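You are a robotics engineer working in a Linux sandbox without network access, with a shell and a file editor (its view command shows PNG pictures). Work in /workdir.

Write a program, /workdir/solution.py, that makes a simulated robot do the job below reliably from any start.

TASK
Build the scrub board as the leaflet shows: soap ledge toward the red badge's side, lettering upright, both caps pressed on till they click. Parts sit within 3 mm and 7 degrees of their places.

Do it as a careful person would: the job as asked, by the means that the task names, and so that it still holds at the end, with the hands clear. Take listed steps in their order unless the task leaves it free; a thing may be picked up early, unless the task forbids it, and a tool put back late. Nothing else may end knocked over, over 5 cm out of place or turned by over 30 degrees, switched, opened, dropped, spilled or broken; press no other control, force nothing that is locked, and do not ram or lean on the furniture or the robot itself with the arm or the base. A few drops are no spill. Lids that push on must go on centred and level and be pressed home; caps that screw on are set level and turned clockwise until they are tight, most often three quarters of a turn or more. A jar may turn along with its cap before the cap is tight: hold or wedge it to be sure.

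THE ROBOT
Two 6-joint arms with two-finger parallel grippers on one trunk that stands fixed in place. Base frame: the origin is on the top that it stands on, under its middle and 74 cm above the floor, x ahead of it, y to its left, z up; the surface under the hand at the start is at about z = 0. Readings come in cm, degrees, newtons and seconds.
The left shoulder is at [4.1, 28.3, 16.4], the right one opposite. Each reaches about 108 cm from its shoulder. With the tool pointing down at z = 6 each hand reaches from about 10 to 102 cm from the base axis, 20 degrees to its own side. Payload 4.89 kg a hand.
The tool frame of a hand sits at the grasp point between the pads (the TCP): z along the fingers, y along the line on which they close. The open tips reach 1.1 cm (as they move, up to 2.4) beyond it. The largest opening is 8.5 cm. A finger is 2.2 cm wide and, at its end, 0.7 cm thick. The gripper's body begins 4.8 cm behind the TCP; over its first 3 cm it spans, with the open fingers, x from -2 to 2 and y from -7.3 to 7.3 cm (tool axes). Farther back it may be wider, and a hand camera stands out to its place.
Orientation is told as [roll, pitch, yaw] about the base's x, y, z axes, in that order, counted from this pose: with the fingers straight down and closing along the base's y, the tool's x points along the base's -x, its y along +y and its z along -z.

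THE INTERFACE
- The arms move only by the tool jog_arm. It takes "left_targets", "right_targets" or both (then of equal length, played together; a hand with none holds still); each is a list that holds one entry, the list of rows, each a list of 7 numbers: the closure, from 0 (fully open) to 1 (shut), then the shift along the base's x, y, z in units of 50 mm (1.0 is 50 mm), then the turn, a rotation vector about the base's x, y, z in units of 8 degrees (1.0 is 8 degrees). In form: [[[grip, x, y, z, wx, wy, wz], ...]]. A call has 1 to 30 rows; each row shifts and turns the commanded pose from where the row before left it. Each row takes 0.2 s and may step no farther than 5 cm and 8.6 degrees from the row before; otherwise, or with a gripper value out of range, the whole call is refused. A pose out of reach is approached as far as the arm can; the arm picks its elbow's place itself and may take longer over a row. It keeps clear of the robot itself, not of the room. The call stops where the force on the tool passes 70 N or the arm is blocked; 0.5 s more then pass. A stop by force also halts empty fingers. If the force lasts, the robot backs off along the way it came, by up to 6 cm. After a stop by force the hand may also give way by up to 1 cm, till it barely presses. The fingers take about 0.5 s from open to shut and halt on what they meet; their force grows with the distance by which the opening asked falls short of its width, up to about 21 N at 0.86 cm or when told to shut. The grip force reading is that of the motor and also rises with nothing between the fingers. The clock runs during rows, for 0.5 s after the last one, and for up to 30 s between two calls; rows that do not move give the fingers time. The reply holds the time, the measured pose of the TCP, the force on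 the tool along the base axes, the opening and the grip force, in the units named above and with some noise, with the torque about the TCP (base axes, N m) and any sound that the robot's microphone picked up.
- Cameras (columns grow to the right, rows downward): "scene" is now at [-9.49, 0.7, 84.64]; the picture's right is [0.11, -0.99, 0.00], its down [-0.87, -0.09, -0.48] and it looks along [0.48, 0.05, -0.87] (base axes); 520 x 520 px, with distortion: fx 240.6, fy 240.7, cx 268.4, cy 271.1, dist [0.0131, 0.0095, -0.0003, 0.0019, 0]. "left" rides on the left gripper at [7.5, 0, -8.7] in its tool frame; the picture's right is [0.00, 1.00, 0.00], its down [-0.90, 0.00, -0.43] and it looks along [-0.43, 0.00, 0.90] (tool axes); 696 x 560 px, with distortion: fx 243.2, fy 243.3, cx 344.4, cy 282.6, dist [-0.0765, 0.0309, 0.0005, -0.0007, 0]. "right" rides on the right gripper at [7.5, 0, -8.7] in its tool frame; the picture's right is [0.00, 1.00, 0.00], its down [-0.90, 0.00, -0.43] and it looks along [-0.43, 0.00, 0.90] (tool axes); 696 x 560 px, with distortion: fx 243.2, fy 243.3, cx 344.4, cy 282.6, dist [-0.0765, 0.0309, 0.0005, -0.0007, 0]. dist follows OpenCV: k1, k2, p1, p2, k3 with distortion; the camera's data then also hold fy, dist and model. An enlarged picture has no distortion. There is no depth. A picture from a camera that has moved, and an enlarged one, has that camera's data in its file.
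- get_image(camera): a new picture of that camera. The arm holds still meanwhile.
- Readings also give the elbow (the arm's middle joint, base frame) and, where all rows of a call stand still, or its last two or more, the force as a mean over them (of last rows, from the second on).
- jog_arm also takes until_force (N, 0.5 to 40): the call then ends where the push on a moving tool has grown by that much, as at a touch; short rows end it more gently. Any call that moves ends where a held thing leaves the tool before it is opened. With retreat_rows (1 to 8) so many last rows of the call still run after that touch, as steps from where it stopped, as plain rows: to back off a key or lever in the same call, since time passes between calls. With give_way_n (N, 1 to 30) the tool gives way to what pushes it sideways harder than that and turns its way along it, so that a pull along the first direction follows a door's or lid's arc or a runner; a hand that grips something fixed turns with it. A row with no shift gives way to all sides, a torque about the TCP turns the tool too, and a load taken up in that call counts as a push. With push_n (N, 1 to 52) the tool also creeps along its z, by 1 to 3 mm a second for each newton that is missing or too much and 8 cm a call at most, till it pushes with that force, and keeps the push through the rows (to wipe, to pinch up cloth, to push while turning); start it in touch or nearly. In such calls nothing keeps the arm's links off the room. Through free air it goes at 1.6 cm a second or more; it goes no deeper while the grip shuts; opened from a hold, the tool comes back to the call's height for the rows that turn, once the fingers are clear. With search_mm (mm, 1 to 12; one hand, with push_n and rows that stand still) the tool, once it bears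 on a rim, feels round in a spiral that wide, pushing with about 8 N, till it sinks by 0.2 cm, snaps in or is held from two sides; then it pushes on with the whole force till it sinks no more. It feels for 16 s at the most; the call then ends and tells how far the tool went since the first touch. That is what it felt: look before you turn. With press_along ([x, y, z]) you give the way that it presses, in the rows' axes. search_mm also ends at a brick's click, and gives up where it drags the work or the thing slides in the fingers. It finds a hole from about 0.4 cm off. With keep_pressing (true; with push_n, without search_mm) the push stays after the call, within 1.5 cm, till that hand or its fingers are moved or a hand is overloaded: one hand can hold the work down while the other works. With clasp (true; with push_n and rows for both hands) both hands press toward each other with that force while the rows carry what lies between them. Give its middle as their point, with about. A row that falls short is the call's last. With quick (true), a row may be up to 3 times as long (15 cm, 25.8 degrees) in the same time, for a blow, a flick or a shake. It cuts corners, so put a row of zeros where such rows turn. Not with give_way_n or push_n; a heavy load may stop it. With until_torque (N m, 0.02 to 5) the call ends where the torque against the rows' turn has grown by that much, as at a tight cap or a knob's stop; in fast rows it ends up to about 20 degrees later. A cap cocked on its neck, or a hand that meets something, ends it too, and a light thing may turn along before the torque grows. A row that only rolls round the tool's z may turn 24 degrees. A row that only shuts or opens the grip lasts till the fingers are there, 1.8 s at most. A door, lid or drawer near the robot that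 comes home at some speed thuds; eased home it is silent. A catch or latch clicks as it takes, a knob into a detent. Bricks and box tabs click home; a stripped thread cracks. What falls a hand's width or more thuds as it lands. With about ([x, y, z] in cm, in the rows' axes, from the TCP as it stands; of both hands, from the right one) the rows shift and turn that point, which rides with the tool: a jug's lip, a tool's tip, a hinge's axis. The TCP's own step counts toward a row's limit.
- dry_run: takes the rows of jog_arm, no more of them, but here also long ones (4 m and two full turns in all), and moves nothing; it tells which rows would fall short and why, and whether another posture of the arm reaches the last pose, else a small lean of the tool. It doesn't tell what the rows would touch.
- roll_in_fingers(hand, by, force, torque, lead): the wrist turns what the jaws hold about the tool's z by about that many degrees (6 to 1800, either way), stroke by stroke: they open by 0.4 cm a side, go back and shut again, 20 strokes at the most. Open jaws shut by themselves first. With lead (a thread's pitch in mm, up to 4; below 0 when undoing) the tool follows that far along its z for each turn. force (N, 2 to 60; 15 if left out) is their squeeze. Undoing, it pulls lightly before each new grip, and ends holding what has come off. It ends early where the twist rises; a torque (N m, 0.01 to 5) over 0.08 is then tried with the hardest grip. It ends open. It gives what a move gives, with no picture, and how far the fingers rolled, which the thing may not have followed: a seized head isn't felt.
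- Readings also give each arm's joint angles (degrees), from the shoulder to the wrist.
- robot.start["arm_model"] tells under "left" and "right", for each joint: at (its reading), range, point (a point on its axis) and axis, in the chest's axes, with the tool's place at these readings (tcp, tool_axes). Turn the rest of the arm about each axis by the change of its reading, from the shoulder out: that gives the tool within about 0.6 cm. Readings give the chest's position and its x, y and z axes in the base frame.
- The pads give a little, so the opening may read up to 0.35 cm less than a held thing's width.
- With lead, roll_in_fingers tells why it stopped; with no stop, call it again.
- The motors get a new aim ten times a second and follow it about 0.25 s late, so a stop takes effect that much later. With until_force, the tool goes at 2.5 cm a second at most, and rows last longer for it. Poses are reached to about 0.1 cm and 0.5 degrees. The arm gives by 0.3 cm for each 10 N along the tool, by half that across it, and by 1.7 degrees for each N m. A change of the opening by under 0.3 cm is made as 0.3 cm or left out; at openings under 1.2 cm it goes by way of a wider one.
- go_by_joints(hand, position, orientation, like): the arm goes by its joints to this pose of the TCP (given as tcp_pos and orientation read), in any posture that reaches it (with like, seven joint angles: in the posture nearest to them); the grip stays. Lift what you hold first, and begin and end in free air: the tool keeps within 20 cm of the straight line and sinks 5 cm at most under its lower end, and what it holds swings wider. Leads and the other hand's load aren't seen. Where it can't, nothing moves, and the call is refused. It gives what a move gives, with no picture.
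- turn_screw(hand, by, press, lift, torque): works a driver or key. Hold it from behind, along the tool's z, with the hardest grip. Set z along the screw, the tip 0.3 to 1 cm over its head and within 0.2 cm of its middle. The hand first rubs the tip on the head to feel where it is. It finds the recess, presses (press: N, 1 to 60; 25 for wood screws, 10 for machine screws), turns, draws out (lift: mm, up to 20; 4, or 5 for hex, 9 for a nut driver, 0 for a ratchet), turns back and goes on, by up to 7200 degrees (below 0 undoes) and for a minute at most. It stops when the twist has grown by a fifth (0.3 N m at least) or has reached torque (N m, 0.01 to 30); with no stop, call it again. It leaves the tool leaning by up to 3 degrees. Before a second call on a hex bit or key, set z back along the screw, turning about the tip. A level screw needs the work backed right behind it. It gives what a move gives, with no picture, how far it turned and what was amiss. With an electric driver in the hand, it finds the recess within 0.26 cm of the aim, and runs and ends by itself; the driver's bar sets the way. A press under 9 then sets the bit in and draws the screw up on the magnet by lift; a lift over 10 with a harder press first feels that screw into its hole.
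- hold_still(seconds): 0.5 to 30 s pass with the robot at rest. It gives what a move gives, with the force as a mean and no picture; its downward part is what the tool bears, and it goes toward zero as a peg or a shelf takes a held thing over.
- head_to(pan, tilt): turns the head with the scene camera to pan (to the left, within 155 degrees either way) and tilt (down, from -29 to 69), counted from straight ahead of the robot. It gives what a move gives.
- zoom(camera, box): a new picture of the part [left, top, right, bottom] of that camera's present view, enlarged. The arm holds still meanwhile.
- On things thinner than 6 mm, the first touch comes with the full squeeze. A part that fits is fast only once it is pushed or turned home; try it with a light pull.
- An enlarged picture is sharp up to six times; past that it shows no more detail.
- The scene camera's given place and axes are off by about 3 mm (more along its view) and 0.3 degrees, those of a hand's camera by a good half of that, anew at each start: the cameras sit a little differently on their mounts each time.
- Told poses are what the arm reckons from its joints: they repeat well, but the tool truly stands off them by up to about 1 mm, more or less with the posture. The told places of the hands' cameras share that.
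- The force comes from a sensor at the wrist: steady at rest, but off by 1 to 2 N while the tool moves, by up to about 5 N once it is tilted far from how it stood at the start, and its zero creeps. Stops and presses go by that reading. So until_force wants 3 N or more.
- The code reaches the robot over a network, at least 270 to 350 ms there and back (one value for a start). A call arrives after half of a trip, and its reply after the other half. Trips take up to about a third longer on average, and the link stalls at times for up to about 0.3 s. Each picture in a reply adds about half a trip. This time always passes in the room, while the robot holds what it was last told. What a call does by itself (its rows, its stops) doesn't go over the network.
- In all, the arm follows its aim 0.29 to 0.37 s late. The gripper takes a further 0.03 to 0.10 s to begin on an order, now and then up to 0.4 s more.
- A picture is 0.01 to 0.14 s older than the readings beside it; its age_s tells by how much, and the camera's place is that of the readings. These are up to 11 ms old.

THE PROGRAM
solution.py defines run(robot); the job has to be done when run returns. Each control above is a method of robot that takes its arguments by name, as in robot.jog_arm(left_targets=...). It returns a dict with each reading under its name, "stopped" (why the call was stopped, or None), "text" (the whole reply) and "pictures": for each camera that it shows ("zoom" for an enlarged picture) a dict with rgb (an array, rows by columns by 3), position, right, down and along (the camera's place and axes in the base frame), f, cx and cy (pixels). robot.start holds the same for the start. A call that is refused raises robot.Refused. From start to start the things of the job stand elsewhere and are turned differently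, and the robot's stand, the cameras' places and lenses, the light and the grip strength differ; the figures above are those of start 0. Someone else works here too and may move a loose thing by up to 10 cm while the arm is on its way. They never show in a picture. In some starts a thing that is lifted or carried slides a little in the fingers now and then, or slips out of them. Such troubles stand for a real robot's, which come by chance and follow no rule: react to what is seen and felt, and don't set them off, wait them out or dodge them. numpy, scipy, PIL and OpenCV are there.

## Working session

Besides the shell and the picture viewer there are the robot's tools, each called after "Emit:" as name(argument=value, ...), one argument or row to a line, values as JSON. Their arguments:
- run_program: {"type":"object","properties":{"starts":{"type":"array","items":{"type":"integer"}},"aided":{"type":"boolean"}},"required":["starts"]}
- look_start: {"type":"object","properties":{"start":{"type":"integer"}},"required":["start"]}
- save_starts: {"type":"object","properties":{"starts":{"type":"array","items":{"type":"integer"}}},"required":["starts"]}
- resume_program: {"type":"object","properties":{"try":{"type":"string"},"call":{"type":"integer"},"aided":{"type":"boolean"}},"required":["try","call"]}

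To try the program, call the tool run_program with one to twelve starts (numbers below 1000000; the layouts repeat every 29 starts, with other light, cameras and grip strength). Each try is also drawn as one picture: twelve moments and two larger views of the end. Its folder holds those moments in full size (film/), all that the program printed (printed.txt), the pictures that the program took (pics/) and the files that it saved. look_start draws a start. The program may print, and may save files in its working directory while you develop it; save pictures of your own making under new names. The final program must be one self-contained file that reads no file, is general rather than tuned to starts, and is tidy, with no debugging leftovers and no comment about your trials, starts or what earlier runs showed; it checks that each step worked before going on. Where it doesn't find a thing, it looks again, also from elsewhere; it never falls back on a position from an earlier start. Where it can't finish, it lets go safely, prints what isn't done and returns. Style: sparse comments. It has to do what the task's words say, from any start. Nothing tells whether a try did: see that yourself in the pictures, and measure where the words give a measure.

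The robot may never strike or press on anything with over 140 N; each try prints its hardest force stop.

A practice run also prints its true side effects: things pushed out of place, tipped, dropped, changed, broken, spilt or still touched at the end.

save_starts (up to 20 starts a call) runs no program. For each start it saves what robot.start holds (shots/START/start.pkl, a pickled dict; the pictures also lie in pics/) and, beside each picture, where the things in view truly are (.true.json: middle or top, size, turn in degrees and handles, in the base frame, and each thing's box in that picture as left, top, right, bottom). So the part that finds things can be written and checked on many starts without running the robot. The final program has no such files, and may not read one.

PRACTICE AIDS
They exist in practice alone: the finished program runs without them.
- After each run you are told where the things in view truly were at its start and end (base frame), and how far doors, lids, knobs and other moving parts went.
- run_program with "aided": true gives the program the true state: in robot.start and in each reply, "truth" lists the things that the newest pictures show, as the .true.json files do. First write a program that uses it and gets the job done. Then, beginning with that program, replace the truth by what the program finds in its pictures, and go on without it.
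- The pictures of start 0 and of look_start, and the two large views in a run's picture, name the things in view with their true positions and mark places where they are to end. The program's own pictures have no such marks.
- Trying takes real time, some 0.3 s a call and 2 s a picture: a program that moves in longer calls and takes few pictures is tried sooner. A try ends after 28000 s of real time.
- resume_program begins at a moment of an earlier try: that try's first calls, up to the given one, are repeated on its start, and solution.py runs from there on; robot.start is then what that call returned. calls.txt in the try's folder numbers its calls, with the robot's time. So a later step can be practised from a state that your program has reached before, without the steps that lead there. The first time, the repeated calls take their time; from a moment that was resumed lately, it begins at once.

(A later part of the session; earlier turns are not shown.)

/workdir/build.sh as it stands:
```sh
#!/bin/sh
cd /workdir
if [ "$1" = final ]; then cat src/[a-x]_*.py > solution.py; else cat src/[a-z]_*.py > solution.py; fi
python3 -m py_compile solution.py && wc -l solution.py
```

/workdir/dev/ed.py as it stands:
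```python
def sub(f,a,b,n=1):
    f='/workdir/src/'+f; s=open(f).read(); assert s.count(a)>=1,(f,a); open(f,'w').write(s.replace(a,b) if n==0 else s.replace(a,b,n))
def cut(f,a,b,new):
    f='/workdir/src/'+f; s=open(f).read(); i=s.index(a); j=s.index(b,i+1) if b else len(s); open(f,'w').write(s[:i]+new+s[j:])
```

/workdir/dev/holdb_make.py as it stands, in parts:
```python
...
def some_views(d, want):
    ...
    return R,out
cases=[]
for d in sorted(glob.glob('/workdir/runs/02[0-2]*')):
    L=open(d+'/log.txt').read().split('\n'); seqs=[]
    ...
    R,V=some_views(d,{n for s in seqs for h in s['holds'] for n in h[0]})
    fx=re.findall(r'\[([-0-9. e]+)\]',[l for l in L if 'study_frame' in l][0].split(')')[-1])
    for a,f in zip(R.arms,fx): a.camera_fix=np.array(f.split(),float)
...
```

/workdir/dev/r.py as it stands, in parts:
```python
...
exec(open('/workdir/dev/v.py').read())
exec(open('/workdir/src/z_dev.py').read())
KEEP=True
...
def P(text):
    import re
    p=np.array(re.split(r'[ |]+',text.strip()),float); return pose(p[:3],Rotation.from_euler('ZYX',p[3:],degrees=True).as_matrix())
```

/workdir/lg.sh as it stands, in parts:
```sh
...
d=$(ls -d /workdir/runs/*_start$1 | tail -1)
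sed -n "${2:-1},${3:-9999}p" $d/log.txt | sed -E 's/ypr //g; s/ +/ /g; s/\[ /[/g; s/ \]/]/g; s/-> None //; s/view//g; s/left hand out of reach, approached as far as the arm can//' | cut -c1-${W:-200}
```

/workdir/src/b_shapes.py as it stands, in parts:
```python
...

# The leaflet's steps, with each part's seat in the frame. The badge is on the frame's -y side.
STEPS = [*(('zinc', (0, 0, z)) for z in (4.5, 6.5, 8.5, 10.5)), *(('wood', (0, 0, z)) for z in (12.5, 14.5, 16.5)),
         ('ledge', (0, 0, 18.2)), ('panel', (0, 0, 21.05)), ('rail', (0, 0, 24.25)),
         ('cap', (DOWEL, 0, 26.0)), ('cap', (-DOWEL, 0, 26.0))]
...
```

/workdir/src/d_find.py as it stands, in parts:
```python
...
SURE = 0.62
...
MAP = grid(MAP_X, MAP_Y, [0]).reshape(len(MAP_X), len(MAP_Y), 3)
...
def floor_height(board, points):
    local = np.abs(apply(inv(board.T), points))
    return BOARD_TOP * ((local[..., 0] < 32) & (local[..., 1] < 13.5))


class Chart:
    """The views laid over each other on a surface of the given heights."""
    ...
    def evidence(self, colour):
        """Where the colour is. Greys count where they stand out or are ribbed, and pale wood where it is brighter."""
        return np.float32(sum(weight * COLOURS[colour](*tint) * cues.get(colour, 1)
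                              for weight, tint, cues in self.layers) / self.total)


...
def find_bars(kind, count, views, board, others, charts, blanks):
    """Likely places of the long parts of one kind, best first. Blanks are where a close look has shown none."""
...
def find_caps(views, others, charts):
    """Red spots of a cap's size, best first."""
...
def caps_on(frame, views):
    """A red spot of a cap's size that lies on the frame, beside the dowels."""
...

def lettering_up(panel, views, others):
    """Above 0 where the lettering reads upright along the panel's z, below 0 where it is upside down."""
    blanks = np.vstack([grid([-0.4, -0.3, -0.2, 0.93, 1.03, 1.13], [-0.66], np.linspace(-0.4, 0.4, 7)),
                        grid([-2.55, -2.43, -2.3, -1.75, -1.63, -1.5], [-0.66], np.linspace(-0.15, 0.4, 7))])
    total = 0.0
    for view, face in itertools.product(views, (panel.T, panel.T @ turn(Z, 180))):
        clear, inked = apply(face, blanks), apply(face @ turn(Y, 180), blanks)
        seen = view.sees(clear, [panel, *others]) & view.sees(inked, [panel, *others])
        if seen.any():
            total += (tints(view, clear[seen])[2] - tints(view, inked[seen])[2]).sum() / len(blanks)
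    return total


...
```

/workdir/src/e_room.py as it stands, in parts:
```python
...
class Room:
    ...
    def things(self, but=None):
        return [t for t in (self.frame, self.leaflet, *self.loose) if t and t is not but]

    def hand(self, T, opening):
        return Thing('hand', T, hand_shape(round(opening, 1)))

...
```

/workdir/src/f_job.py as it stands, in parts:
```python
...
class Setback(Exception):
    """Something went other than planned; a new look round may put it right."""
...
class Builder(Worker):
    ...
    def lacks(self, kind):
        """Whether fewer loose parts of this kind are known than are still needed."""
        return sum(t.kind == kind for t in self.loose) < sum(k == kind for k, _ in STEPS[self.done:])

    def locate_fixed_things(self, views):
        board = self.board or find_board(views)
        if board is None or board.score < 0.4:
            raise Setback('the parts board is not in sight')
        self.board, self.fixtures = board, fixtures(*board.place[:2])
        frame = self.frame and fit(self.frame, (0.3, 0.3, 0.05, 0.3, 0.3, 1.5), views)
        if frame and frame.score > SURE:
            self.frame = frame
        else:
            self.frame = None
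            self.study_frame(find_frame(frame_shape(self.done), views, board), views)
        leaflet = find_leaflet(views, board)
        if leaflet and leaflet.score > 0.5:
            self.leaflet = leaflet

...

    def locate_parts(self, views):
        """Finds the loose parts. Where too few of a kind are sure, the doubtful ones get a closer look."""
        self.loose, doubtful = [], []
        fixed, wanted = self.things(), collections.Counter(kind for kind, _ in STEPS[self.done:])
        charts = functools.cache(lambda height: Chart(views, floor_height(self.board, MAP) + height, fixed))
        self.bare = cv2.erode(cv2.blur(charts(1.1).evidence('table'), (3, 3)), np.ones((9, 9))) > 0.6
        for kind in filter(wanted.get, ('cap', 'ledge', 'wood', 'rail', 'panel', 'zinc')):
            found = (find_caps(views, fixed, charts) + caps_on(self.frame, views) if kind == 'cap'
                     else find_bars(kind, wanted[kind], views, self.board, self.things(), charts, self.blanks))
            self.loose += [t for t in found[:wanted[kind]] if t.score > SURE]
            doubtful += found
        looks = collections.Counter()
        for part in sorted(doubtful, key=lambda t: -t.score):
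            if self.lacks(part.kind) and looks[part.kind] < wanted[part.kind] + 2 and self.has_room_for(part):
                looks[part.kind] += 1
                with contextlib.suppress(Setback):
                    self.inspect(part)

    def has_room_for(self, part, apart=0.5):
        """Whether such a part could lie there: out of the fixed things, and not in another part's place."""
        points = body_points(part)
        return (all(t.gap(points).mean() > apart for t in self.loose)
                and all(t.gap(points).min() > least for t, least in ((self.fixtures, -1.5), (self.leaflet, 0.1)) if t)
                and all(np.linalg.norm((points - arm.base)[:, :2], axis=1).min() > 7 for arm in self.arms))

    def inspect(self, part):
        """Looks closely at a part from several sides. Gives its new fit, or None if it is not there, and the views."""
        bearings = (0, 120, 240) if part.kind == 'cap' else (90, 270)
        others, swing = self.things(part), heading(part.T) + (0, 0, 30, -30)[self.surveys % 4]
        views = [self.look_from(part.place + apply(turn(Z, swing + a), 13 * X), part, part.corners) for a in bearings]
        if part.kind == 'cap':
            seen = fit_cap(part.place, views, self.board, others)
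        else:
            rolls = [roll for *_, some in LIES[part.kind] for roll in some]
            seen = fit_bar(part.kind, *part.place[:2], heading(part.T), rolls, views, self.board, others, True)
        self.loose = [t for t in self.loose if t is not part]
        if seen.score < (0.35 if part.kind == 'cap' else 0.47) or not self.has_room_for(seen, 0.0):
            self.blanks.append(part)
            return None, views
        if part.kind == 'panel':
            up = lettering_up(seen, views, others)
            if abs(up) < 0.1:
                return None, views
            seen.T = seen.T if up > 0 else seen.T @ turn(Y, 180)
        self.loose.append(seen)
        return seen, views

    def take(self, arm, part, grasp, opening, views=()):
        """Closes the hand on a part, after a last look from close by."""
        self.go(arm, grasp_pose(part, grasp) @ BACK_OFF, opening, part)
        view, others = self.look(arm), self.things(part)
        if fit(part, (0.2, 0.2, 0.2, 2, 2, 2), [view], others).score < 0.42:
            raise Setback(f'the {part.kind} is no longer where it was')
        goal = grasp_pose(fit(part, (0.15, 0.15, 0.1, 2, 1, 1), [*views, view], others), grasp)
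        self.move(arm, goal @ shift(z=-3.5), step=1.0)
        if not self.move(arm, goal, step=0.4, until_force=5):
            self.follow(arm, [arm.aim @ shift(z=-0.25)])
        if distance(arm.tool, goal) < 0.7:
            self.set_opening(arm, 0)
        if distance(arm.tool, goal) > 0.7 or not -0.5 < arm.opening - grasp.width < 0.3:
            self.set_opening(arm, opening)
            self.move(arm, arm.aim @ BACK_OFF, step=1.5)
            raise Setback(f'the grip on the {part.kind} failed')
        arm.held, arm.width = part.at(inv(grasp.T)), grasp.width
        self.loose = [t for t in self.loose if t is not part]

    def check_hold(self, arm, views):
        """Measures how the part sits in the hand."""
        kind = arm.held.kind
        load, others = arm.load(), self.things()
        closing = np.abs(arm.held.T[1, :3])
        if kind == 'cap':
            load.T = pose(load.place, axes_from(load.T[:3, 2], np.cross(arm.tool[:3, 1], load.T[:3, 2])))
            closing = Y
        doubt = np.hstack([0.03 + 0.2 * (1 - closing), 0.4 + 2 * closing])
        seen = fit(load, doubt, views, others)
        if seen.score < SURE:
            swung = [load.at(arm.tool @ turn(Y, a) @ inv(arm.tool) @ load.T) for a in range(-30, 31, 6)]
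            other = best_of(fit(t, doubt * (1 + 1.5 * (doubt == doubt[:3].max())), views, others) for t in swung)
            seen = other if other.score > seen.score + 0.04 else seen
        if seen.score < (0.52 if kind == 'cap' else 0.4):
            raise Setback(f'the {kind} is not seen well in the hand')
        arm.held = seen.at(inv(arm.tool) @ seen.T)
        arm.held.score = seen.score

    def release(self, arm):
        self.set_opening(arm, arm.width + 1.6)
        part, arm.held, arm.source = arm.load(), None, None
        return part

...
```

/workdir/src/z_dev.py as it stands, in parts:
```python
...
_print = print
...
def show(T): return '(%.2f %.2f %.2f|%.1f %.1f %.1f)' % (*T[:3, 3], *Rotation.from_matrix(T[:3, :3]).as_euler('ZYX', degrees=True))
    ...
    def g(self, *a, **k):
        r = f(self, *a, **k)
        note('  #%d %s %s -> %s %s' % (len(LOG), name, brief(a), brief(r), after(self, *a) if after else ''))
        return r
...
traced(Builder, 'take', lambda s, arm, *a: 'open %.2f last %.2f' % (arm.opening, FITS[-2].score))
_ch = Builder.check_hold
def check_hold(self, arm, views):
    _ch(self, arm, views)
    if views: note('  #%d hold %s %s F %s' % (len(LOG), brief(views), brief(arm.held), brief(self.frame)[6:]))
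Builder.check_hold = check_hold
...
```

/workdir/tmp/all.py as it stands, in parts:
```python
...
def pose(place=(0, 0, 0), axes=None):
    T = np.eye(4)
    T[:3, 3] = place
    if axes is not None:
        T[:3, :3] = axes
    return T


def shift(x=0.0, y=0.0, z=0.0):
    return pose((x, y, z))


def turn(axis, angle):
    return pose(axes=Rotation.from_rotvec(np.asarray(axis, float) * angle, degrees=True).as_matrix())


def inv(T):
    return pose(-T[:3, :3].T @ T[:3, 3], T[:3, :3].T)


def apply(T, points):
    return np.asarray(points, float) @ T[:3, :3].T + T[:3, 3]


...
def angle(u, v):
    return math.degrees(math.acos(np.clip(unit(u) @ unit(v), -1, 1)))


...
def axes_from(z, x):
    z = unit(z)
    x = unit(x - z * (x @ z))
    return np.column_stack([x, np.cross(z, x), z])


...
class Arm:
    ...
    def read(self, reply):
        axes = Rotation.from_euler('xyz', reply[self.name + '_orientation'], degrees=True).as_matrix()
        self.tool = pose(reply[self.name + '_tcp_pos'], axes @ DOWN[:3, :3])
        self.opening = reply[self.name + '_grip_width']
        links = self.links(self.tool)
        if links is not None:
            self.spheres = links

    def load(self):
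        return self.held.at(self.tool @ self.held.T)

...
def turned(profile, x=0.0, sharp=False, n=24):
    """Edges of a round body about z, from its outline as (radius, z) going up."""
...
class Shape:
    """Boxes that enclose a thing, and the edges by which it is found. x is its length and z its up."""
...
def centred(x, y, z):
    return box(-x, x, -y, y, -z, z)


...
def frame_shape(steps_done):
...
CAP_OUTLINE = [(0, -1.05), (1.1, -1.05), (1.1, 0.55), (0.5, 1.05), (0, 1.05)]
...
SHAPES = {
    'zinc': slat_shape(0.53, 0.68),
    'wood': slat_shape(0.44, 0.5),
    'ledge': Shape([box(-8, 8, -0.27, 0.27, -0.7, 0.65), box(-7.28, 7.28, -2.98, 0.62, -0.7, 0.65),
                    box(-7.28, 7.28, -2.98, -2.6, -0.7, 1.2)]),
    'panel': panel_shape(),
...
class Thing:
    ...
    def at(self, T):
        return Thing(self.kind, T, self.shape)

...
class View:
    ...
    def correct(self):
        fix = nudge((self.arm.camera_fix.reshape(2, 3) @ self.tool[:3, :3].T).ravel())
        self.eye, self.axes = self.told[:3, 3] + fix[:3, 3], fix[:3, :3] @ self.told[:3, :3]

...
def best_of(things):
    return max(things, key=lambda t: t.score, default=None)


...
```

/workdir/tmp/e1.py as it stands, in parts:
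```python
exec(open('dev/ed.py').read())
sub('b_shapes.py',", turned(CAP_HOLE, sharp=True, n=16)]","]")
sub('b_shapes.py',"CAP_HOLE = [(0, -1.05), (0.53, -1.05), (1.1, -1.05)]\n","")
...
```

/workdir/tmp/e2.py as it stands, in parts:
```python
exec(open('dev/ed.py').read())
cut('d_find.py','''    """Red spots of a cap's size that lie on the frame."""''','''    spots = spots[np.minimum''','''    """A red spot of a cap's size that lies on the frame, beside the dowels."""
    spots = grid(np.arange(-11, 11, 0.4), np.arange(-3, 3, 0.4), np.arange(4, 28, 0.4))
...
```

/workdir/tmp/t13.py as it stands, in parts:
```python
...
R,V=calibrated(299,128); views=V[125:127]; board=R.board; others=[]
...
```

View /workdir/tmp/a.png

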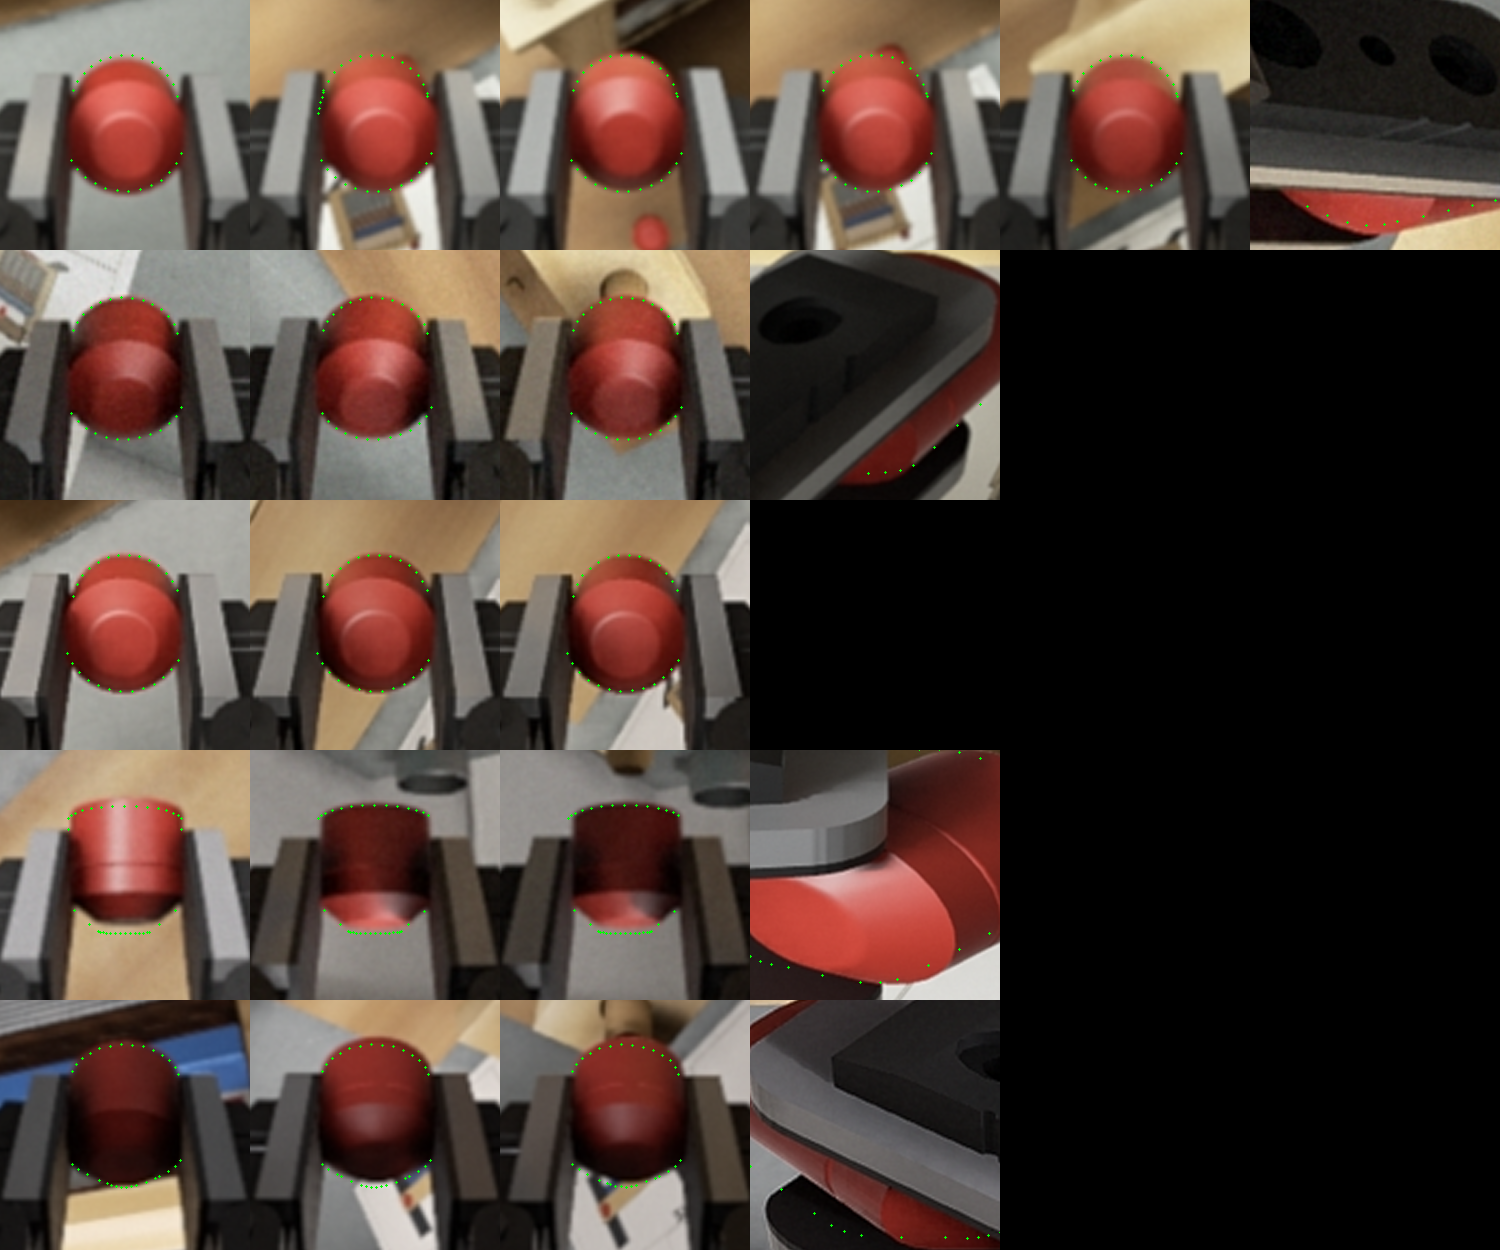

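```bash
cd /workdir; cat > dev/holdb.py <<'EOF'
exec(open('/workdir/dev/r.py').read())
fit=_fit
RIM=Shape(marks=[turned(CAP_OUTLINE, sharp=True, n=32)], envelope=[centred(1.1, 1.1, 1.05)])
def measure(held, views, F, shape, size, tilt, swing_below, margin):
    tool=views[0].tool; load=Thing('cap',tool@held,shape); others=[Thing('frame',F,frame_shape(10))]
    load.T = pose(load.place, axes_from(load.T[:3, 2], np.cross(tool[:3, 1], load.T[:3, 2])))
    doubt=np.array([size,0.03,size,0.4,tilt,0.4])
    seen=fit(load,doubt,views,others)
    if seen.score<swing_below:
        swung=[load.at(tool @ turn(Y, a) @ inv(tool) @ load.T) for a in range(-30, 31, 6)]
        other = best_of(fit(t, doubt * (1 + 1.5 * (doubt == doubt[:3].max())), views, others) for t in swung)
        seen = other if other.score > seen.score + margin else seen
    return inv(tool)@seen.T, seen.score
variants=eval(sys.argv[1])
res={k:[] for k in variants}
for f in sorted(glob.glob('/workdir/tmp/hold_*.pkl')):
    for s in pickle.load(open(f,'rb')):
        if s['run']=='020_start299' and s['holds'][0][1]<0.5: continue
        for k,v in variants.items():
            held=inv(s['grasp']); out=[]
            for vs,sc,T,F in s['holds']:
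                held,score=measure(held,vs,F,*v); out.append((held,score))
            res[k].append((s['run'],inv(s['grasp']),out))
for k,rs in res.items():
    mouth=lambda T: apply(T,np.array([[0,0,-1.05]]))[0]
    steps=[(np.linalg.norm(mouth(a[0])-mouth(b[0])),r) for r,_,o in rs for a,b in zip(o,o[1:])]
    last=[(np.linalg.norm(mouth(o[-1][0])-mouth(g)),r) for r,g,o in rs if len(o)>2]
    tilt=[angle(o[-1][0][:3,2],g[:3,2]) for r,g,o in rs if len(o)>2]
    sc=[x[1] for r,g,o in rs for x in o]
    q=lambda v:np.percentile(v,[50,90,100]).round(2)
    _print(k,'steps',q([x[0] for x in steps]),'last',q([x[0] for x in last]),'tilt',q(tilt),'score',np.percentile(sc,[0,5,50]).round(2),[(round(a,2),b[-3:]) for a,b in sorted(last)[-4:]])
EOF
python3 dev/holdb.py "dict(now=(SHAPES['cap'],0.23,2.4,0.62,0.04), noswing=(SHAPES['cap'],0.23,2.4,0.5,0.1), tight=(SHAPES['cap'],0.12,2.4,0.5,0.1), rim=(RIM,0.23,2.4,0.4,0.1), rimtight=(RIM,0.12,2.4,0.4,0.1), rimtight4=(RIM,0.12,4,0.4,0.1), rim08=(RIM,0.08,2.4,0.4,0.1))"
```

```text
now steps [0.08 0.22 1.11] last [0.11 0.22 0.55] tilt [ 0.91  2.52 10.97] score [0.55 0.63 0.72] [(np.float64(0.37), '340'), (np.float64(0.47), '443'), (np.float64(0.5), '443'), (np.float64(0.55), '457')]
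noswing steps [0.07 0.21 1.01] last [0.11 0.22 0.54] tilt [0.9  2.37 7.98] score [0.48 0.62 0.72] [(np.float64(0.37), '340'), (np.float64(0.48), '443'), (np.float64(0.5), '443'), (np.float64(0.54), '457')]
tight steps [0.07 0.18 0.97] last [0.12 0.23 0.84] tilt [ 1.22  2.2  17.44] score [0.53 0.62 0.71] [(np.float64(0.27), '443'), (np.float64(0.37), '340'), (np.float64(0.48), '443'), (np.float64(0.84), '457')]
rim steps [0.07 0.19 0.29] last [0.1  0.25 0.49] tilt [1.09 2.78 3.59] score [0.43 0.47 0.55] [(np.float64(0.29), '340'), (np.float64(0.33), '457'), (np.float64(0.38), '340'), (np.float64(0.49), '443')]
rimtight steps [0.07 0.14 0.32] last [0.1  0.22 0.49] tilt [1.07 2.5  3.15] score [0.41 0.46 0.55] [(np.float64(0.29), '457'), (np.float64(0.32), '340'), (np.float64(0.36), '451'), (np.float64(0.49), '443')]
rimtight4 steps [0.07 0.16 0.27] last [0.11 0.24 0.49] tilt [1.06 3.01 5.85] score [0.41 0.46 0.55] [(np.float64(0.26), '301'), (np.float64(0.32), '340'), (np.float64(0.35), '451'), (np.float64(0.49), '443')]
rim08 steps [0.05 0.11 0.23] last [0.1  0.21 0.35] tilt [1.22 3.27 6.15] score [0.4  0.46 0.54] [(np.float64(0.23), '457'), (np.float64(0.24), '340'), (np.float64(0.26), '451'), (np.float64(0.35), '443')]
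```

```bash
cd /workdir; for s in 443 447; do grep -nE "cap" runs/022_start$s/log.txt | sed -E 's/ F [0-9.]+ \(.*//; s/view//g' | cut -c1-190 | grep -B3 -A2 "not seen"; done; grep -l "not seen well" runs/*/log.txt
```

```text
147:  #427 hold [158] cap 0.75 (-0.08 -0.00 2.42|0.0 70.8 -0.0)
150:  #438 inspect [cap 0.00 (35.03 -23.06 2.03|-129.8 -89.7 -140.3)] -> [cap 0.45 (35.02 -22.93 2.26|0.1 -2.1 -6.3), [159, 160, 161]] 
151:  #443 take [right, cap 0.45 (35.02 -22.93 2.26|0.1 -2.1 -6.3), G[(-0.00 -0.00 1.95|-165.0 0.0 -180.0) w2.2 c0.0], 4.20, [159, 160, 161]] -> None open 2.11 last 0.53
152:Step 12: the cap is not seen well in the hand.
155:Step 12: the cap slipped out.
160:      cap 0.89 (15.25 -10.50 1.50|0.0 0.0 0.0)
133:  #362 hold [128] cap 0.74 (-0.07 0.01 2.46|180.0 -76.6 -179.7)
135:  #373 inspect [cap 0.00 (35.05 -23.07 1.90|151.0 89.7 -118.0)] -> [cap 0.47 (35.00 -22.92 2.16|-0.2 2.6 -7.3), [129, 130, 131]] 
136:  #378 take [right, cap 0.47 (35.00 -22.92 2.16|-0.2 2.6 -7.3), G[(-0.00 -0.00 1.95|-165.0 0.0 -180.0) w2.2 c0.0], 4.20, [129, 130, 131]] -> None open 2.12 last 0.48
137:Step 11: the cap is not seen well in the hand.
144:      cap 0.99 (35.25 -22.50 1.50|0.0 0.0 0.0)
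145:      cap 0.98 (30.75 1.50 1.50|0.0 0.0 0.0)
runs/022_start443/log.txt
runs/022_start447/log.txt
```

```bash
cd /workdir; cat > tmp/h2.py <<'EOF'
src=open('/workdir/dev/holdb_make.py').read(); exec(src[:src.index('cases=[]')])
src=open('/workdir/dev/holdb.py').read(); exec(src[src.index('fit=_fit'):src.index('variants=')])
for d,n in (('022_start443',163),('022_start447',133),('020_start299',128)):
    d='/workdir/runs/'+d; R,V=some_views(d,{n}); L=open(d+'/log.txt').read().split('\n')
    fx=re.findall(r'\[([-0-9. e]+)\]',[l for l in L if 'study_frame' in l][0].split(')')[-1])
    for a,f in zip(R.arms,fx): a.camera_fix=np.array(f.split(),float)
    V[n].correct()
    for shape in (SHAPES['cap'],RIM):
        for sw in (0,1):
            T,s=measure(inv(P('0 0 1.95|-165 0 180')),[V[n]],shift(99,99,0),shape,0.15,2.4,sw,0.1); _print(d[-3:],shape is RIM,sw,show(T),round(s,2))
# recovery from slips
rng=np.random.default_rng(0)
import collections
err=collections.defaultdict(list)
for f in sorted(glob.glob('/workdir/tmp/hold_*.pkl')):
    for s in pickle.load(open(f,'rb')):
        if len(s['holds'])<3 or s['holds'][0][1]<0.5: continue
        vs,sc,T,F=s['holds'][1]
        ref,_=measure(T,vs,F,RIM,0.1,2.4,0,0.1)
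        for name,D in (('z.3',shift(z=0.3)),('z-.3',shift(z=-0.3)),('x.3',shift(x=0.3)),('z-.6',shift(z=-0.6)),('r10',turn(Y,10)),('r-20',turn(Y,-20))):
            for k,v in dict(now=(SHAPES['cap'],0.23,2.4,0.62,0.04),rim23=(RIM,0.23,2.4,0.45,0.04),rim15=(RIM,0.15,2.4,0.45,0.06),rim15b=(RIM,0.15,2.4,0.5,0.08),rim10=(RIM,0.1,2.4,0.47,0.08)).items():
                T2,sc=measure(D@ref,vs,F,*v); m=lambda T: apply(T,np.array([[0,0,-1.05]]))[0]
                err[name,k].append(np.linalg.norm(m(T2)-m(ref)))
for k,v in err.items(): _print(k,np.percentile(v,[50,90,100]).round(2))
EOF
python3 tmp/h2.py
```

```text
443 False 0 (0.03 0.06 2.07|-180.0 1.4 180.0) 0.34
443 False 1 (0.03 0.06 2.07|-180.0 1.4 180.0) 0.34
443 True 0 (0.24 0.02 2.15|180.0 0.1 -179.9) 0.27
443 True 1 (0.47 -0.00 1.49|180.0 -29.9 179.8) 0.4
447 False 0 (0.14 -0.03 1.67|-180.0 0.2 180.0) 0.31
447 False 1 (-0.74 0.02 1.82|-180.0 24.3 -179.5) 0.48
447 True 0 (0.26 0.06 2.06|180.0 1.0 179.9) 0.45
447 True 1 (-0.06 0.01 1.92|180.0 -19.6 -179.8) 0.56
299 False 0 (0.29 0.04 1.88|-180.0 0.4 -179.7) 0.42
299 False 1 (0.29 0.04 1.88|-180.0 0.4 -179.7) 0.42
299 True 0 (0.21 0.06 1.89|-180.0 -3.4 179.6) 0.4
299 True 1 (0.21 0.06 1.89|-180.0 -3.4 179.6) 0.4
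('z.3', 'now') [0.05 0.18 0.3 ]
('z.3', 'rim23') [0.04 0.11 0.28]
('z.3', 'rim15') [0.05 0.12 1.02]
('z.3', 'rim15b') [0.05 0.13 0.36]
('z.3', 'rim10') [0.11 0.18 0.42]
('z-.3', 'now') [0.04 0.13 0.34]
('z-.3', 'rim23') [0.03 0.09 0.45]
('z-.3', 'rim15') [0.05 0.16 0.49]
('z-.3', 'rim15b') [0.05 0.16 0.49]
('z-.3', 'rim10') [0.11 0.21 0.43]
('x.3', 'now') [0.05 0.15 1.03]
('x.3', 'rim23') [0.03 0.1  1.  ]
('x.3', 'rim15') [0.04 0.11 0.26]
('x.3', 'rim15b') [0.04 0.11 0.26]
('x.3', 'rim10') [0.12 0.19 0.23]
('z-.6', 'now') [0.08 0.19 0.9 ]
('z-.6', 'rim23') [0.13 0.82 1.53]
('z-.6', 'rim15') [0.3  0.71 1.32]
('z-.6', 'rim15b') [0.3  0.72 1.32]
('z-.6', 'rim10') [0.36 0.91 1.28]
('r10', 'now') [0.12 0.36 0.91]
('r10', 'rim23') [0.19 0.93 2.21]
('r10', 'rim15') [0.11 0.53 1.03]
('r10', 'rim15b') [0.1  0.46 1.03]
('r10', 'rim10') [0.06 0.31 0.61]
('r-20', 'now') [0.07 0.89 1.05]
('r-20', 'rim23') [0.12 1.   1.74]
('r-20', 'rim15') [0.04 0.68 1.03]
('r-20', 'rim15b') [0.05 0.72 1.03]
('r-20', 'rim10') [0.05 0.23 0.86]
```

```bash
cd /workdir; cat > tmp/h3.py <<'EOF'
exec(open('/workdir/dev/r.py').read())
fit=_fit
RIM=Shape(marks=[turned(CAP_OUTLINE, sharp=True, n=32)], envelope=[centred(1.1, 1.1, 1.05)])
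def measure(held, views, F, shape, size, tilt, pen, angles):
    tool=views[0].tool; load=Thing('cap',tool@held,shape); others=[Thing('frame',F,frame_shape(10))]
    load.T = pose(load.place, axes_from(load.T[:3, 2], np.cross(tool[:3, 1], load.T[:3, 2])))
    tries=[fit(load.at(load.T@turn(Y,a)),(s,0.03,s,0.4,tilt,0.4),views,others) for a in angles for s in size]
    seen=max(tries,key=lambda t:t.score-pen*np.linalg.norm(t.corners-load.corners,axis=1).max())
    return inv(tool)@seen.T, seen.score
A=range(-24,25,8)
variants=dict(a=(RIM,(0.1,0.25),2.4,0.1,A),b=(RIM,(0.1,0.25),2.4,0.2,A),c=(RIM,(0.12,0.3),3,0.15,(-20,-10,0,10,20)),d=(SHAPES['cap'],(0.1,0.25),2.4,0.2,A))
import collections
err=collections.defaultdict(list); res=collections.defaultdict(list)
m=lambda T: apply(T,np.array([[0,0,-1.05]]))[0]
for f in sorted(glob.glob('/workdir/tmp/hold_*.pkl')):
    for s in pickle.load(open(f,'rb')):
        if len(s['holds'])<3 or s['holds'][0][1]<0.5: continue
        for k,v in variants.items():
            held=inv(s['grasp']); out=[]
            for vs,sc,T,F in s['holds']:
                held,score=measure(held,vs,F,*v); out.append((held,score))
            res[k].append((s['run'],inv(s['grasp']),out))
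            vs,sc,T,F=s['holds'][1]; ref=out[1][0]
            for name,D in (('z.3',shift(z=0.3)),('z-.6',shift(z=-0.6)),('r-20',turn(Y,-20))):
                T2,sc=measure(D@ref,vs,F,*v)
                err[name,k].append(np.linalg.norm(m(T2)-m(ref)))
for k,v in err.items(): _print(k,np.percentile(v,[50,90,100]).round(2))
for k,rs in res.items():
    steps=[(np.linalg.norm(m(a[0])-m(b[0])),r) for r,_,o in rs for a,b in zip(o,o[1:])]
    last=[(float(np.linalg.norm(m(o[-1][0])-m(g))),r) for r,g,o in rs if len(o)>2]
    tilt=[angle(o[-1][0][:3,2],g[:3,2]) for r,g,o in rs if len(o)>2]
    sc=[x[1] for r,g,o in rs for x in o]
    q=lambda v:np.percentile(v,[50,90,100]).round(2)
    _print(k,'steps',q([x[0] for x in steps]),'last',q([x[0] for x in last]),'tilt',q(tilt),'score',np.percentile(sc,[0,5,50]).round(2),[(round(a,2),b[-3:]) for a,b in sorted(last)[-4:]])
EOF
time python3 tmp/h3.py
```

```text
('z.3', 'a') [0.08 0.18 0.28]
('z-.6', 'a') [0.11 0.7  1.1 ]
('r-20', 'a') [0.96 1.07 1.27]
('z.3', 'b') [0.09 0.2  0.28]
('z-.6', 'b') [0.14 0.75 0.82]
('r-20', 'b') [0.97 1.08 1.39]
('z.3', 'c') [0.08 0.14 0.26]
('z-.6', 'c') [0.07 0.69 1.01]
('r-20', 'c') [0.96 1.13 1.27]
('z.3', 'd') [0.11 0.22 0.47]
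('z-.6', 'd') [0.07 0.41 0.75]
('r-20', 'd') [0.98 1.13 1.44]
a steps [0.08 0.16 0.41] last [0.12 0.23 0.48] tilt [ 1.84  3.48 12.59] score [0.43 0.49 0.56] [(0.25, '340'), (0.28, '460'), (0.39, '340'), (0.48, '443')]
b steps [0.07 0.15 0.39] last [0.1  0.21 0.5 ] tilt [1.57 3.82 5.76] score [0.43 0.48 0.56] [(0.25, '451'), (0.25, '340'), (0.39, '340'), (0.5, '443')]
c steps [0.07 0.17 0.3 ] last [0.1  0.24 0.51] tilt [ 1.64  3.7  12.55] score [0.46 0.49 0.56] [(0.26, '340'), (0.28, '293'), (0.37, '340'), (0.51, '443')]
d steps [0.07 0.17 0.46] last [0.11 0.22 0.47] tilt [ 1.18  4.7  13.93] score [0.53 0.64 0.72] [(0.24, '293'), (0.24, '451'), (0.39, '340'), (0.47, '443')]
real	2m7.864s
user	2m7.681s
sys	0m0.195s
```

```bash
cd /workdir; grep -n "held.score\|\.score" src/a_base.py src/e_room.py | head; cat > tmp/e.py <<'EOF'
exec(open('dev/ed.py').read())
cut('f_job.py','    def check_hold(','    def release(','''    def check_hold(self, arm, views):
        """Measures how the part sits in the hand."""
        measure, least = (fit_held_cap, 0.46) if arm.held.kind == 'cap' else (fit_held_bar, 0.4)
        seen = measure(arm.load(), arm.tool, views, self.things())
        if seen.score < least:
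            raise Setback(f'the {seen.kind} is not seen well in the hand')
        arm.held = seen.at(inv(arm.tool) @ seen.T)

''')
sub('d_find.py','def lettering_up(','''def fit_held_cap(cap, tool, views, others):
    """Places a cap in the fingers by its rims, and judges that by its outline."""
    T = pose(cap.place, axes_from(cap.T[:3, 2], np.cross(tool[:3, 1], cap.T[:3, 2])))
    rims = fit(Thing('cap', T, RIMMED_CAP), (0.14, 0.03, 0.14, 0.4, 2.4, 0.4), views, others)
    return fit(cap.at(rims.T), (0.02, 0.02, 0.02, 0.2, 0.2, 0.2), views, others)


def fit_held_bar(bar, tool, views, others):
    """Places a long part in the fingers, in which it may have slid or swung."""
    closing = np.abs(tool[:3, 1] @ bar.T[:3, :3])
    doubt = np.hstack([0.03 + 0.2 * (1 - closing), 0.4 + 2 * closing])
    seen = fit(bar, doubt, views, others)
    if seen.score > SURE:
        return seen
    wider = doubt * (1 + 1.5 * (doubt == doubt[:3].max()))
    swung = best_of(fit(bar.at(tool @ turn(Y, a) @ inv(tool) @ bar.T), wider, views, others) for a in range(-30, 31, 6))
    return swung if swung.score > seen.score + 0.04 else seen


def lettering_up(''')
sub('b_shapes.py',"""
# The leaflet's steps""","""RIMMED_CAP = Shape(marks=[turned(CAP_OUTLINE, sharp=True, n=32)], envelope=SHAPES['cap'].boxes)

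# The leaflet's steps""")
sub('z_dev.py',"""    _ch(self, arm, views)
""","""    _ch(self, arm, views); arm.held.score = HELD[-1].score
""")
sub('z_dev.py',"_ch = Builder.check_hold\n","""HELD = []
def keeps(f):
    def g(*a):
        HELD[:] = [f(*a)]; return HELD[0]
    return g
fit_held_cap, fit_held_bar = keeps(fit_held_cap), keeps(fit_held_bar)
_ch = Builder.check_hold
""")
cut('f_job.py','    def locate_parts(','    def has_room_for(','''    def locate_parts(self, views):
        """Finds the loose parts. The doubtful ones get a closer look where too few of a kind are sure,
        and so does the panel while a zinc slat could pass for it."""
        def candidates(kind):
            if kind == 'cap':
                return find_caps(views, fixed, charts) + caps_on(self.frame, views)
            return find_bars(kind, wanted[kind], views, self.board, self.things(), charts, self.blanks)

        self.loose, doubtful = [], []
        fixed, wanted = self.things(), collections.Counter(kind for kind, _ in STEPS[self.done:])
        charts = functools.cache(lambda height: Chart(views, floor_height(self.board, MAP) + height, fixed))
        self.bare = cv2.erode(cv2.blur(charts(1.1).evidence('table'), (3, 3)), np.ones((9, 9))) > 0.6
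        for kind in filter(wanted.get, ('cap', 'ledge', 'wood', 'rail', 'panel', 'zinc')):
            found = candidates(kind)
            while kind == 'panel' and wanted['zinc'] and found and found[0].score > SURE and self.rules_out(found[0]):
                found = candidates(kind)
            self.loose += [t for t in found[:wanted[kind]] if t.score > SURE and self.lacks(kind)]
            doubtful += found
        looks = collections.Counter()
        for part in sorted(doubtful, key=lambda t: -t.score):
            if self.lacks(part.kind) and looks[part.kind] < wanted[part.kind] + 2 and self.has_room_for(part):
                looks[part.kind] += 1
                self.rules_out(part)

    def rules_out(self, part):
        """Whether a close look shows that the part is not there. One that is there gets noted."""
        with contextlib.suppress(Setback):
            return self.inspect(part)[0] is None
        return False

''')
cut('f_job.py',"        if seen.score < (0.35 if part.kind == 'cap' else 0.47)","    def take(",'''        up = lettering_up(seen, views, others) if part.kind == 'panel' else 1
        if seen.score < (0.35 if part.kind == 'cap' else 0.47) or abs(up) < 0.1 or not self.has_room_for(seen, 0.0):
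            self.blanks.append(part)
            return None, views
        seen.T = seen.T if up > 0 else seen.T @ turn(Y, 180)
        self.loose.append(seen)
        return seen, views

''')
EOF
python3 tmp/e.py; ./build.sh; cat dev/v.py | head -30; cat dev/bench.py
```

```text
1891 solution.py
import pickle,glob,time,sys,json,os
src=''.join(open(f).read() for f in sorted(glob.glob('/workdir/src/[a-x]_*.py')))
open('/workdir/tmp/all.py','w').write(src)
exec(compile(src,'/workdir/tmp/all.py','exec'))
np.set_printoptions(precision=2,suppress=True,linewidth=170)
from mont import mont
def overlay(v,things,scale=1,others=(),crop=None):
    im=cv2.resize(v.rgb,None,fx=scale,fy=scale,interpolation=cv2.INTER_CUBIC) if scale!=1 else v.rgb.copy()
    allp=[]
    for t in things:
        bl=v.blockers; v.blockers=[b for b in bl if b.kind!=t.kind]
        e=visible_edges(t,v,[o for o in (*others,*things) if o is not t]); v.blockers=bl
        if not len(e): continue
        P=(v.project(apply(t.T,e[:,:3]))+0.5)*scale-0.5; allp.append(P)
        for p in P: cv2.circle(im,tuple(np.round(p*16).astype(int)),int(16*1.0),(0,255,255) if v.rgb[int(p[1]/scale),int(p[0]/scale)].mean()<130 else (255,0,255),-1,cv2.LINE_AA,4)
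    if crop and allp:
        P=np.vstack(allp); a=np.maximum(P.min(0)-crop,0).astype(int); b=(P.max(0)+crop).astype(int); im=im[a[1]:b[1],a[0]:b[0]]
    return np.ascontiguousarray(im)
def show(T): return '(%.2f %.2f %.2f) ypr %s'%(*T[:3,3],Rotation.from_matrix(T[:3,:3]).as_euler('ZYX',degrees=True).round(1))
KIND={'scrub board frame':'frame','scrub board leaflet':'leaflet','scrubber parts board':'board','dowel cap':'cap','wooden slat':'wood','zinc slat':'zinc','soap ledge':'ledge','head panel':'panel','crown rail':'rail'}
def truth_of(start,extra=()):
    th={}
    for s in (start%29,start%29+29):
        for f in glob.glob(f'/workdir/shots/{s}/pics/000_*.true.json'):
            for t in json.load(open(f))['things']: th[(t['name'],tuple(t['centre']))]=t
    for t in extra:
        if not any(k[0]==t['name'] and np.linalg.norm(np.subtract(k[1],t['centre']))<0.5 for k in th): th[(t['name'],tuple(t['centre']))]=t
    out=[]
    for t in th.values():
        if t['name'] in KIND and not any(o['name']==t['name'] and np.linalg.norm(np.subtract(o['centre'],t['centre']))<0.5 for o in out): out.append(dict(t,kind=KIND[t['name']]))
exec(open('/workdir/dev/r.py').read())
def dataset(d):
    s=int(d.split('start')[-1]); ex=[]
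    if os.path.exists(d+'/survey.pkl'):
        B=Builder(type('R',(),dict(start=pickle.load(open(f'/workdir/shots/{s%29}/start.pkl','rb')))))
        V=[]
        for o in pickle.load(open(d+'/survey.pkl','rb')):
            a=B.arms[o['hand']=='right']; b=B.other(a); a.tool=o['tool']; b.tool=o['other']; b.spheres=b.links(b.tool); V.append(B.view(a,a.tool,o['pic'])); ex+=o['truth'] or []
        for a in B.arms: a.grey=table_colour([v for v in V if v.arm is a])
    else:
        R,V=all_views(d,8); B=Builder(type('R',(),dict(start=pickle.load(open(f'/workdir/shots/{s%29}/start.pkl','rb'))))); 
    f=f'/workdir/tmp/truth{s%29}.json'
    return s,B,V,truth_of(s,ex+(json.load(open(f)) if os.path.exists(f) else []))
def one(d):
    s,B,V,tr=dataset(d); t0=time.time()
    B.board=find_board(V); B.frame=find_frame(frame_shape(0),V,B.board); B.leaflet=find_leaflet(V,B.board)
    if B.leaflet.score<0.5: B.leaflet=None
    sure,doubted=[],[]
    def fake(part):
        t=min((t for t in tr if t['kind']==part.kind),key=lambda t:np.linalg.norm(part.place-t['centre']),default=None)
        ok=t is not None and np.linalg.norm(part.place-t['centre'])<1.5
        doubted.append('%s%.2f%s'%(part.kind,part.score,'+' if ok else '-(%d,%d)'%tuple(part.place[:2])))
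        B.loose=[o for o in B.loose if o is not part]+([part] if ok else [])
        return (part if ok else None),[]
    B.inspect=fake
    B.blanks=[]; B.locate_parts(V)
    out=[]
    for t in tr:
        if t['kind'] in LIES or t['kind']=='cap':
            e=min([np.linalg.norm(p.place-t['centre']) for p in B.loose if p.kind==t['kind']],default=99)
            if e>(0.9 if t['kind']=='cap' else 0.4): out.append('MISS %s(%d,%d) %.1f'%(t['kind'],*t['centre'][:2],e))
    for p in B.loose:
        if min([np.linalg.norm(p.place-t['centre']) for t in tr if t['kind']==p.kind],default=99)>1.5: out.append('EXTRA %s%.2f(%d,%d)'%(p.kind,p.score,*p.place[:2]))
    return '%d(%d) b%.2f f%.2f l%.2f n%d %s %s %ds'%(s,s%29,B.board.score,B.frame.score,B.leaflet.score if B.leaflet else 0,len(B.loose),' '.join(out),' '.join(doubted),time.time()-t0)
if __name__=='__main__':
    import multiprocessing as mp
    ds=[d for a in sys.argv[1:] for d in sorted(glob.glob('/workdir/runs/'+a))]
    with mp.Pool(2) as p:
        for r in p.imap(one,ds): _print(r)
```

```bash
cd /workdir; sed -i 's/        return (part if ok else None),\[\]/        if not ok: B.blanks.append(part)\n        return (part if ok else None),[]/' dev/bench.py; time timeout 570 python3 dev/bench.py '022*' '021*' '020*' 2>&1 | cut -c1-200
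```

```text
443(8) b0.57 f0.70 l0.83 n12 MISS wood(37,-19) 0.4 MISS ledge(45,-19) 0.4 MISS panel(50,16) 0.9 rail0.60+ zinc0.59+ panel0.43-(50,16) panel0.40-(26,-19) panel0.40+ 36s
447(12) b0.57 f0.65 l0.76 n12 MISS wood(36,-17) 0.5 panel0.74+ 20s
449(14) b0.55 f0.69 l0.67 n12 MISS zinc(16,28) 0.6 MISS zinc(37,42) 0.5 MISS wood(31,37) 0.6 MISS wood(43,39) 0.6 MISS panel(48,35) 0.6 panel0.71+ zinc0.60+ rail0.57+ 22s
450(15) b0.61 f0.62 l0.78 n12 MISS zinc(16,28) 0.7 MISS zinc(31,-19) 0.5 MISS zinc(26,-19) 0.5 MISS wood(37,-19) 0.7 MISS ledge(45,-19) 0.4 panel0.66+ zinc0.61+ 23s
451(16) b0.65 f0.71 l0.76 n12  panel0.66+ wood0.59+ 18s
453(18) b0.55 f0.53 l0.72 n12  panel0.59+ zinc0.56+ 28s
454(19) b0.62 f0.68 l0.76 n12  panel0.70+ 15s
457(22) b0.62 f0.65 l0.78 n12  panel0.61+ wood0.61+ wood0.60+ wood0.58+ 26s
458(23) b0.56 f0.60 l0.65 n12 MISS zinc(32,30) 0.5 MISS ledge(40,-14) 0.9 panel0.74+ zinc0.61+ wood0.60+ rail0.60+ 26s
460(25) b0.62 f0.71 l0.78 n12 MISS zinc(19,29) 0.4 MISS panel(53,22) 0.4 wood0.59+ panel0.56+ 30s
461(26) b0.65 f0.73 l0.87 n12  panel0.62+ 15s
462(27) b0.58 f0.68 l0.78 n12 MISS wood(37,-19) 0.6 panel0.73+ zinc0.55+ 22s
294(4) b0.51 f0.57 l0.68 n12 MISS ledge(45,-19) 0.8 MISS rail(17,-10) 0.5 panel0.63+ wood0.62+ 18s
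295(5) b0.62 f0.72 l0.87 n12 MISS zinc(18,31) 0.6 panel0.79+ zinc0.58+ 21s
297(7) b0.43 f0.56 l0.75 n12 MISS zinc(23,32) 0.6 MISS zinc(36,27) 0.5 MISS wood(37,-19) 0.4 zinc0.62+ panel0.60+ rail0.58+ wood0.54+ wood0.53+ 33s
298(8) b0.60 f0.63 l0.84 n12 MISS wood(37,-19) 0.5 MISS panel(50,16) 0.8 rail0.59+ panel0.48-(31,-19) panel0.44-(50,17) panel0.41+ 29s
300(10) b0.60 f0.58 l0.64 n12 MISS wood(32,-14) 0.5 MISS ledge(40,-14) 0.5 zinc0.60+ panel0.57+ rail0.55+ 34s
301(11) b0.49 f0.75 l0.77 n12 MISS wood(38,-19) 0.6 panel0.78+ 17s
328(9) b0.64 f0.68 l0.89 n12 MISS wood(37,-16) 0.4 panel0.71+ wood0.62+ 19s
340(21) b0.55 f0.58 l0.73 n12  wood0.61+ panel0.60+ rail0.60+ wood0.59+ zinc0.54+ zinc0.41+ 32s
290(0) b0.53 f0.64 l0.74 n12  panel0.68+ zinc0.61+ 25s
291(1) b0.67 f0.74 l0.79 n12 MISS zinc(31,-9) 0.4 MISS zinc(26,-9) 0.4 panel0.65+ 18s
293(3) b0.61 f0.65 l0.72 n12  panel0.70+ 18s
296(6) b0.60 f0.76 l0.87 n12 MISS zinc(32,25) 0.4 MISS ledge(40,-19) 0.4 panel0.74+ 18s
299(9) b0.68 f0.70 l0.90 n12  panel0.76+ 18s
303(13) b0.58 f0.73 l0.85 n12 MISS zinc(19,24) 0.4 MISS wood(37,-14) 0.5 panel0.61+ 25s
311(21) b0.56 f0.57 l0.74 n12 MISS zinc(25,25) 0.5 MISS wood(19,29) 0.5 MISS wood(27,-18) 0.4 MISS wood(30,26) 0.4 MISS rail(12,1) 0.5 panel0.61+ wood0.60+ rail0.52+ zinc0.51+ zinc0.43+ 38s
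314(24) b0.60 f0.52 l0.68 n12 MISS rail(11,-5) 0.5 panel0.71+ wood0.58+ zinc0.57+ wood0.57+ rail0.54+ 27s
real	5m49.992s
user	11m26.797s
sys	0m6.392s
```

```bash
cd /workdir; sed -i 's/if board is None or board.score < 0.4:/if board is None or board.score < 0.3:/' src/f_job.py; ./build.sh
```

```text
1891 solution.py
```

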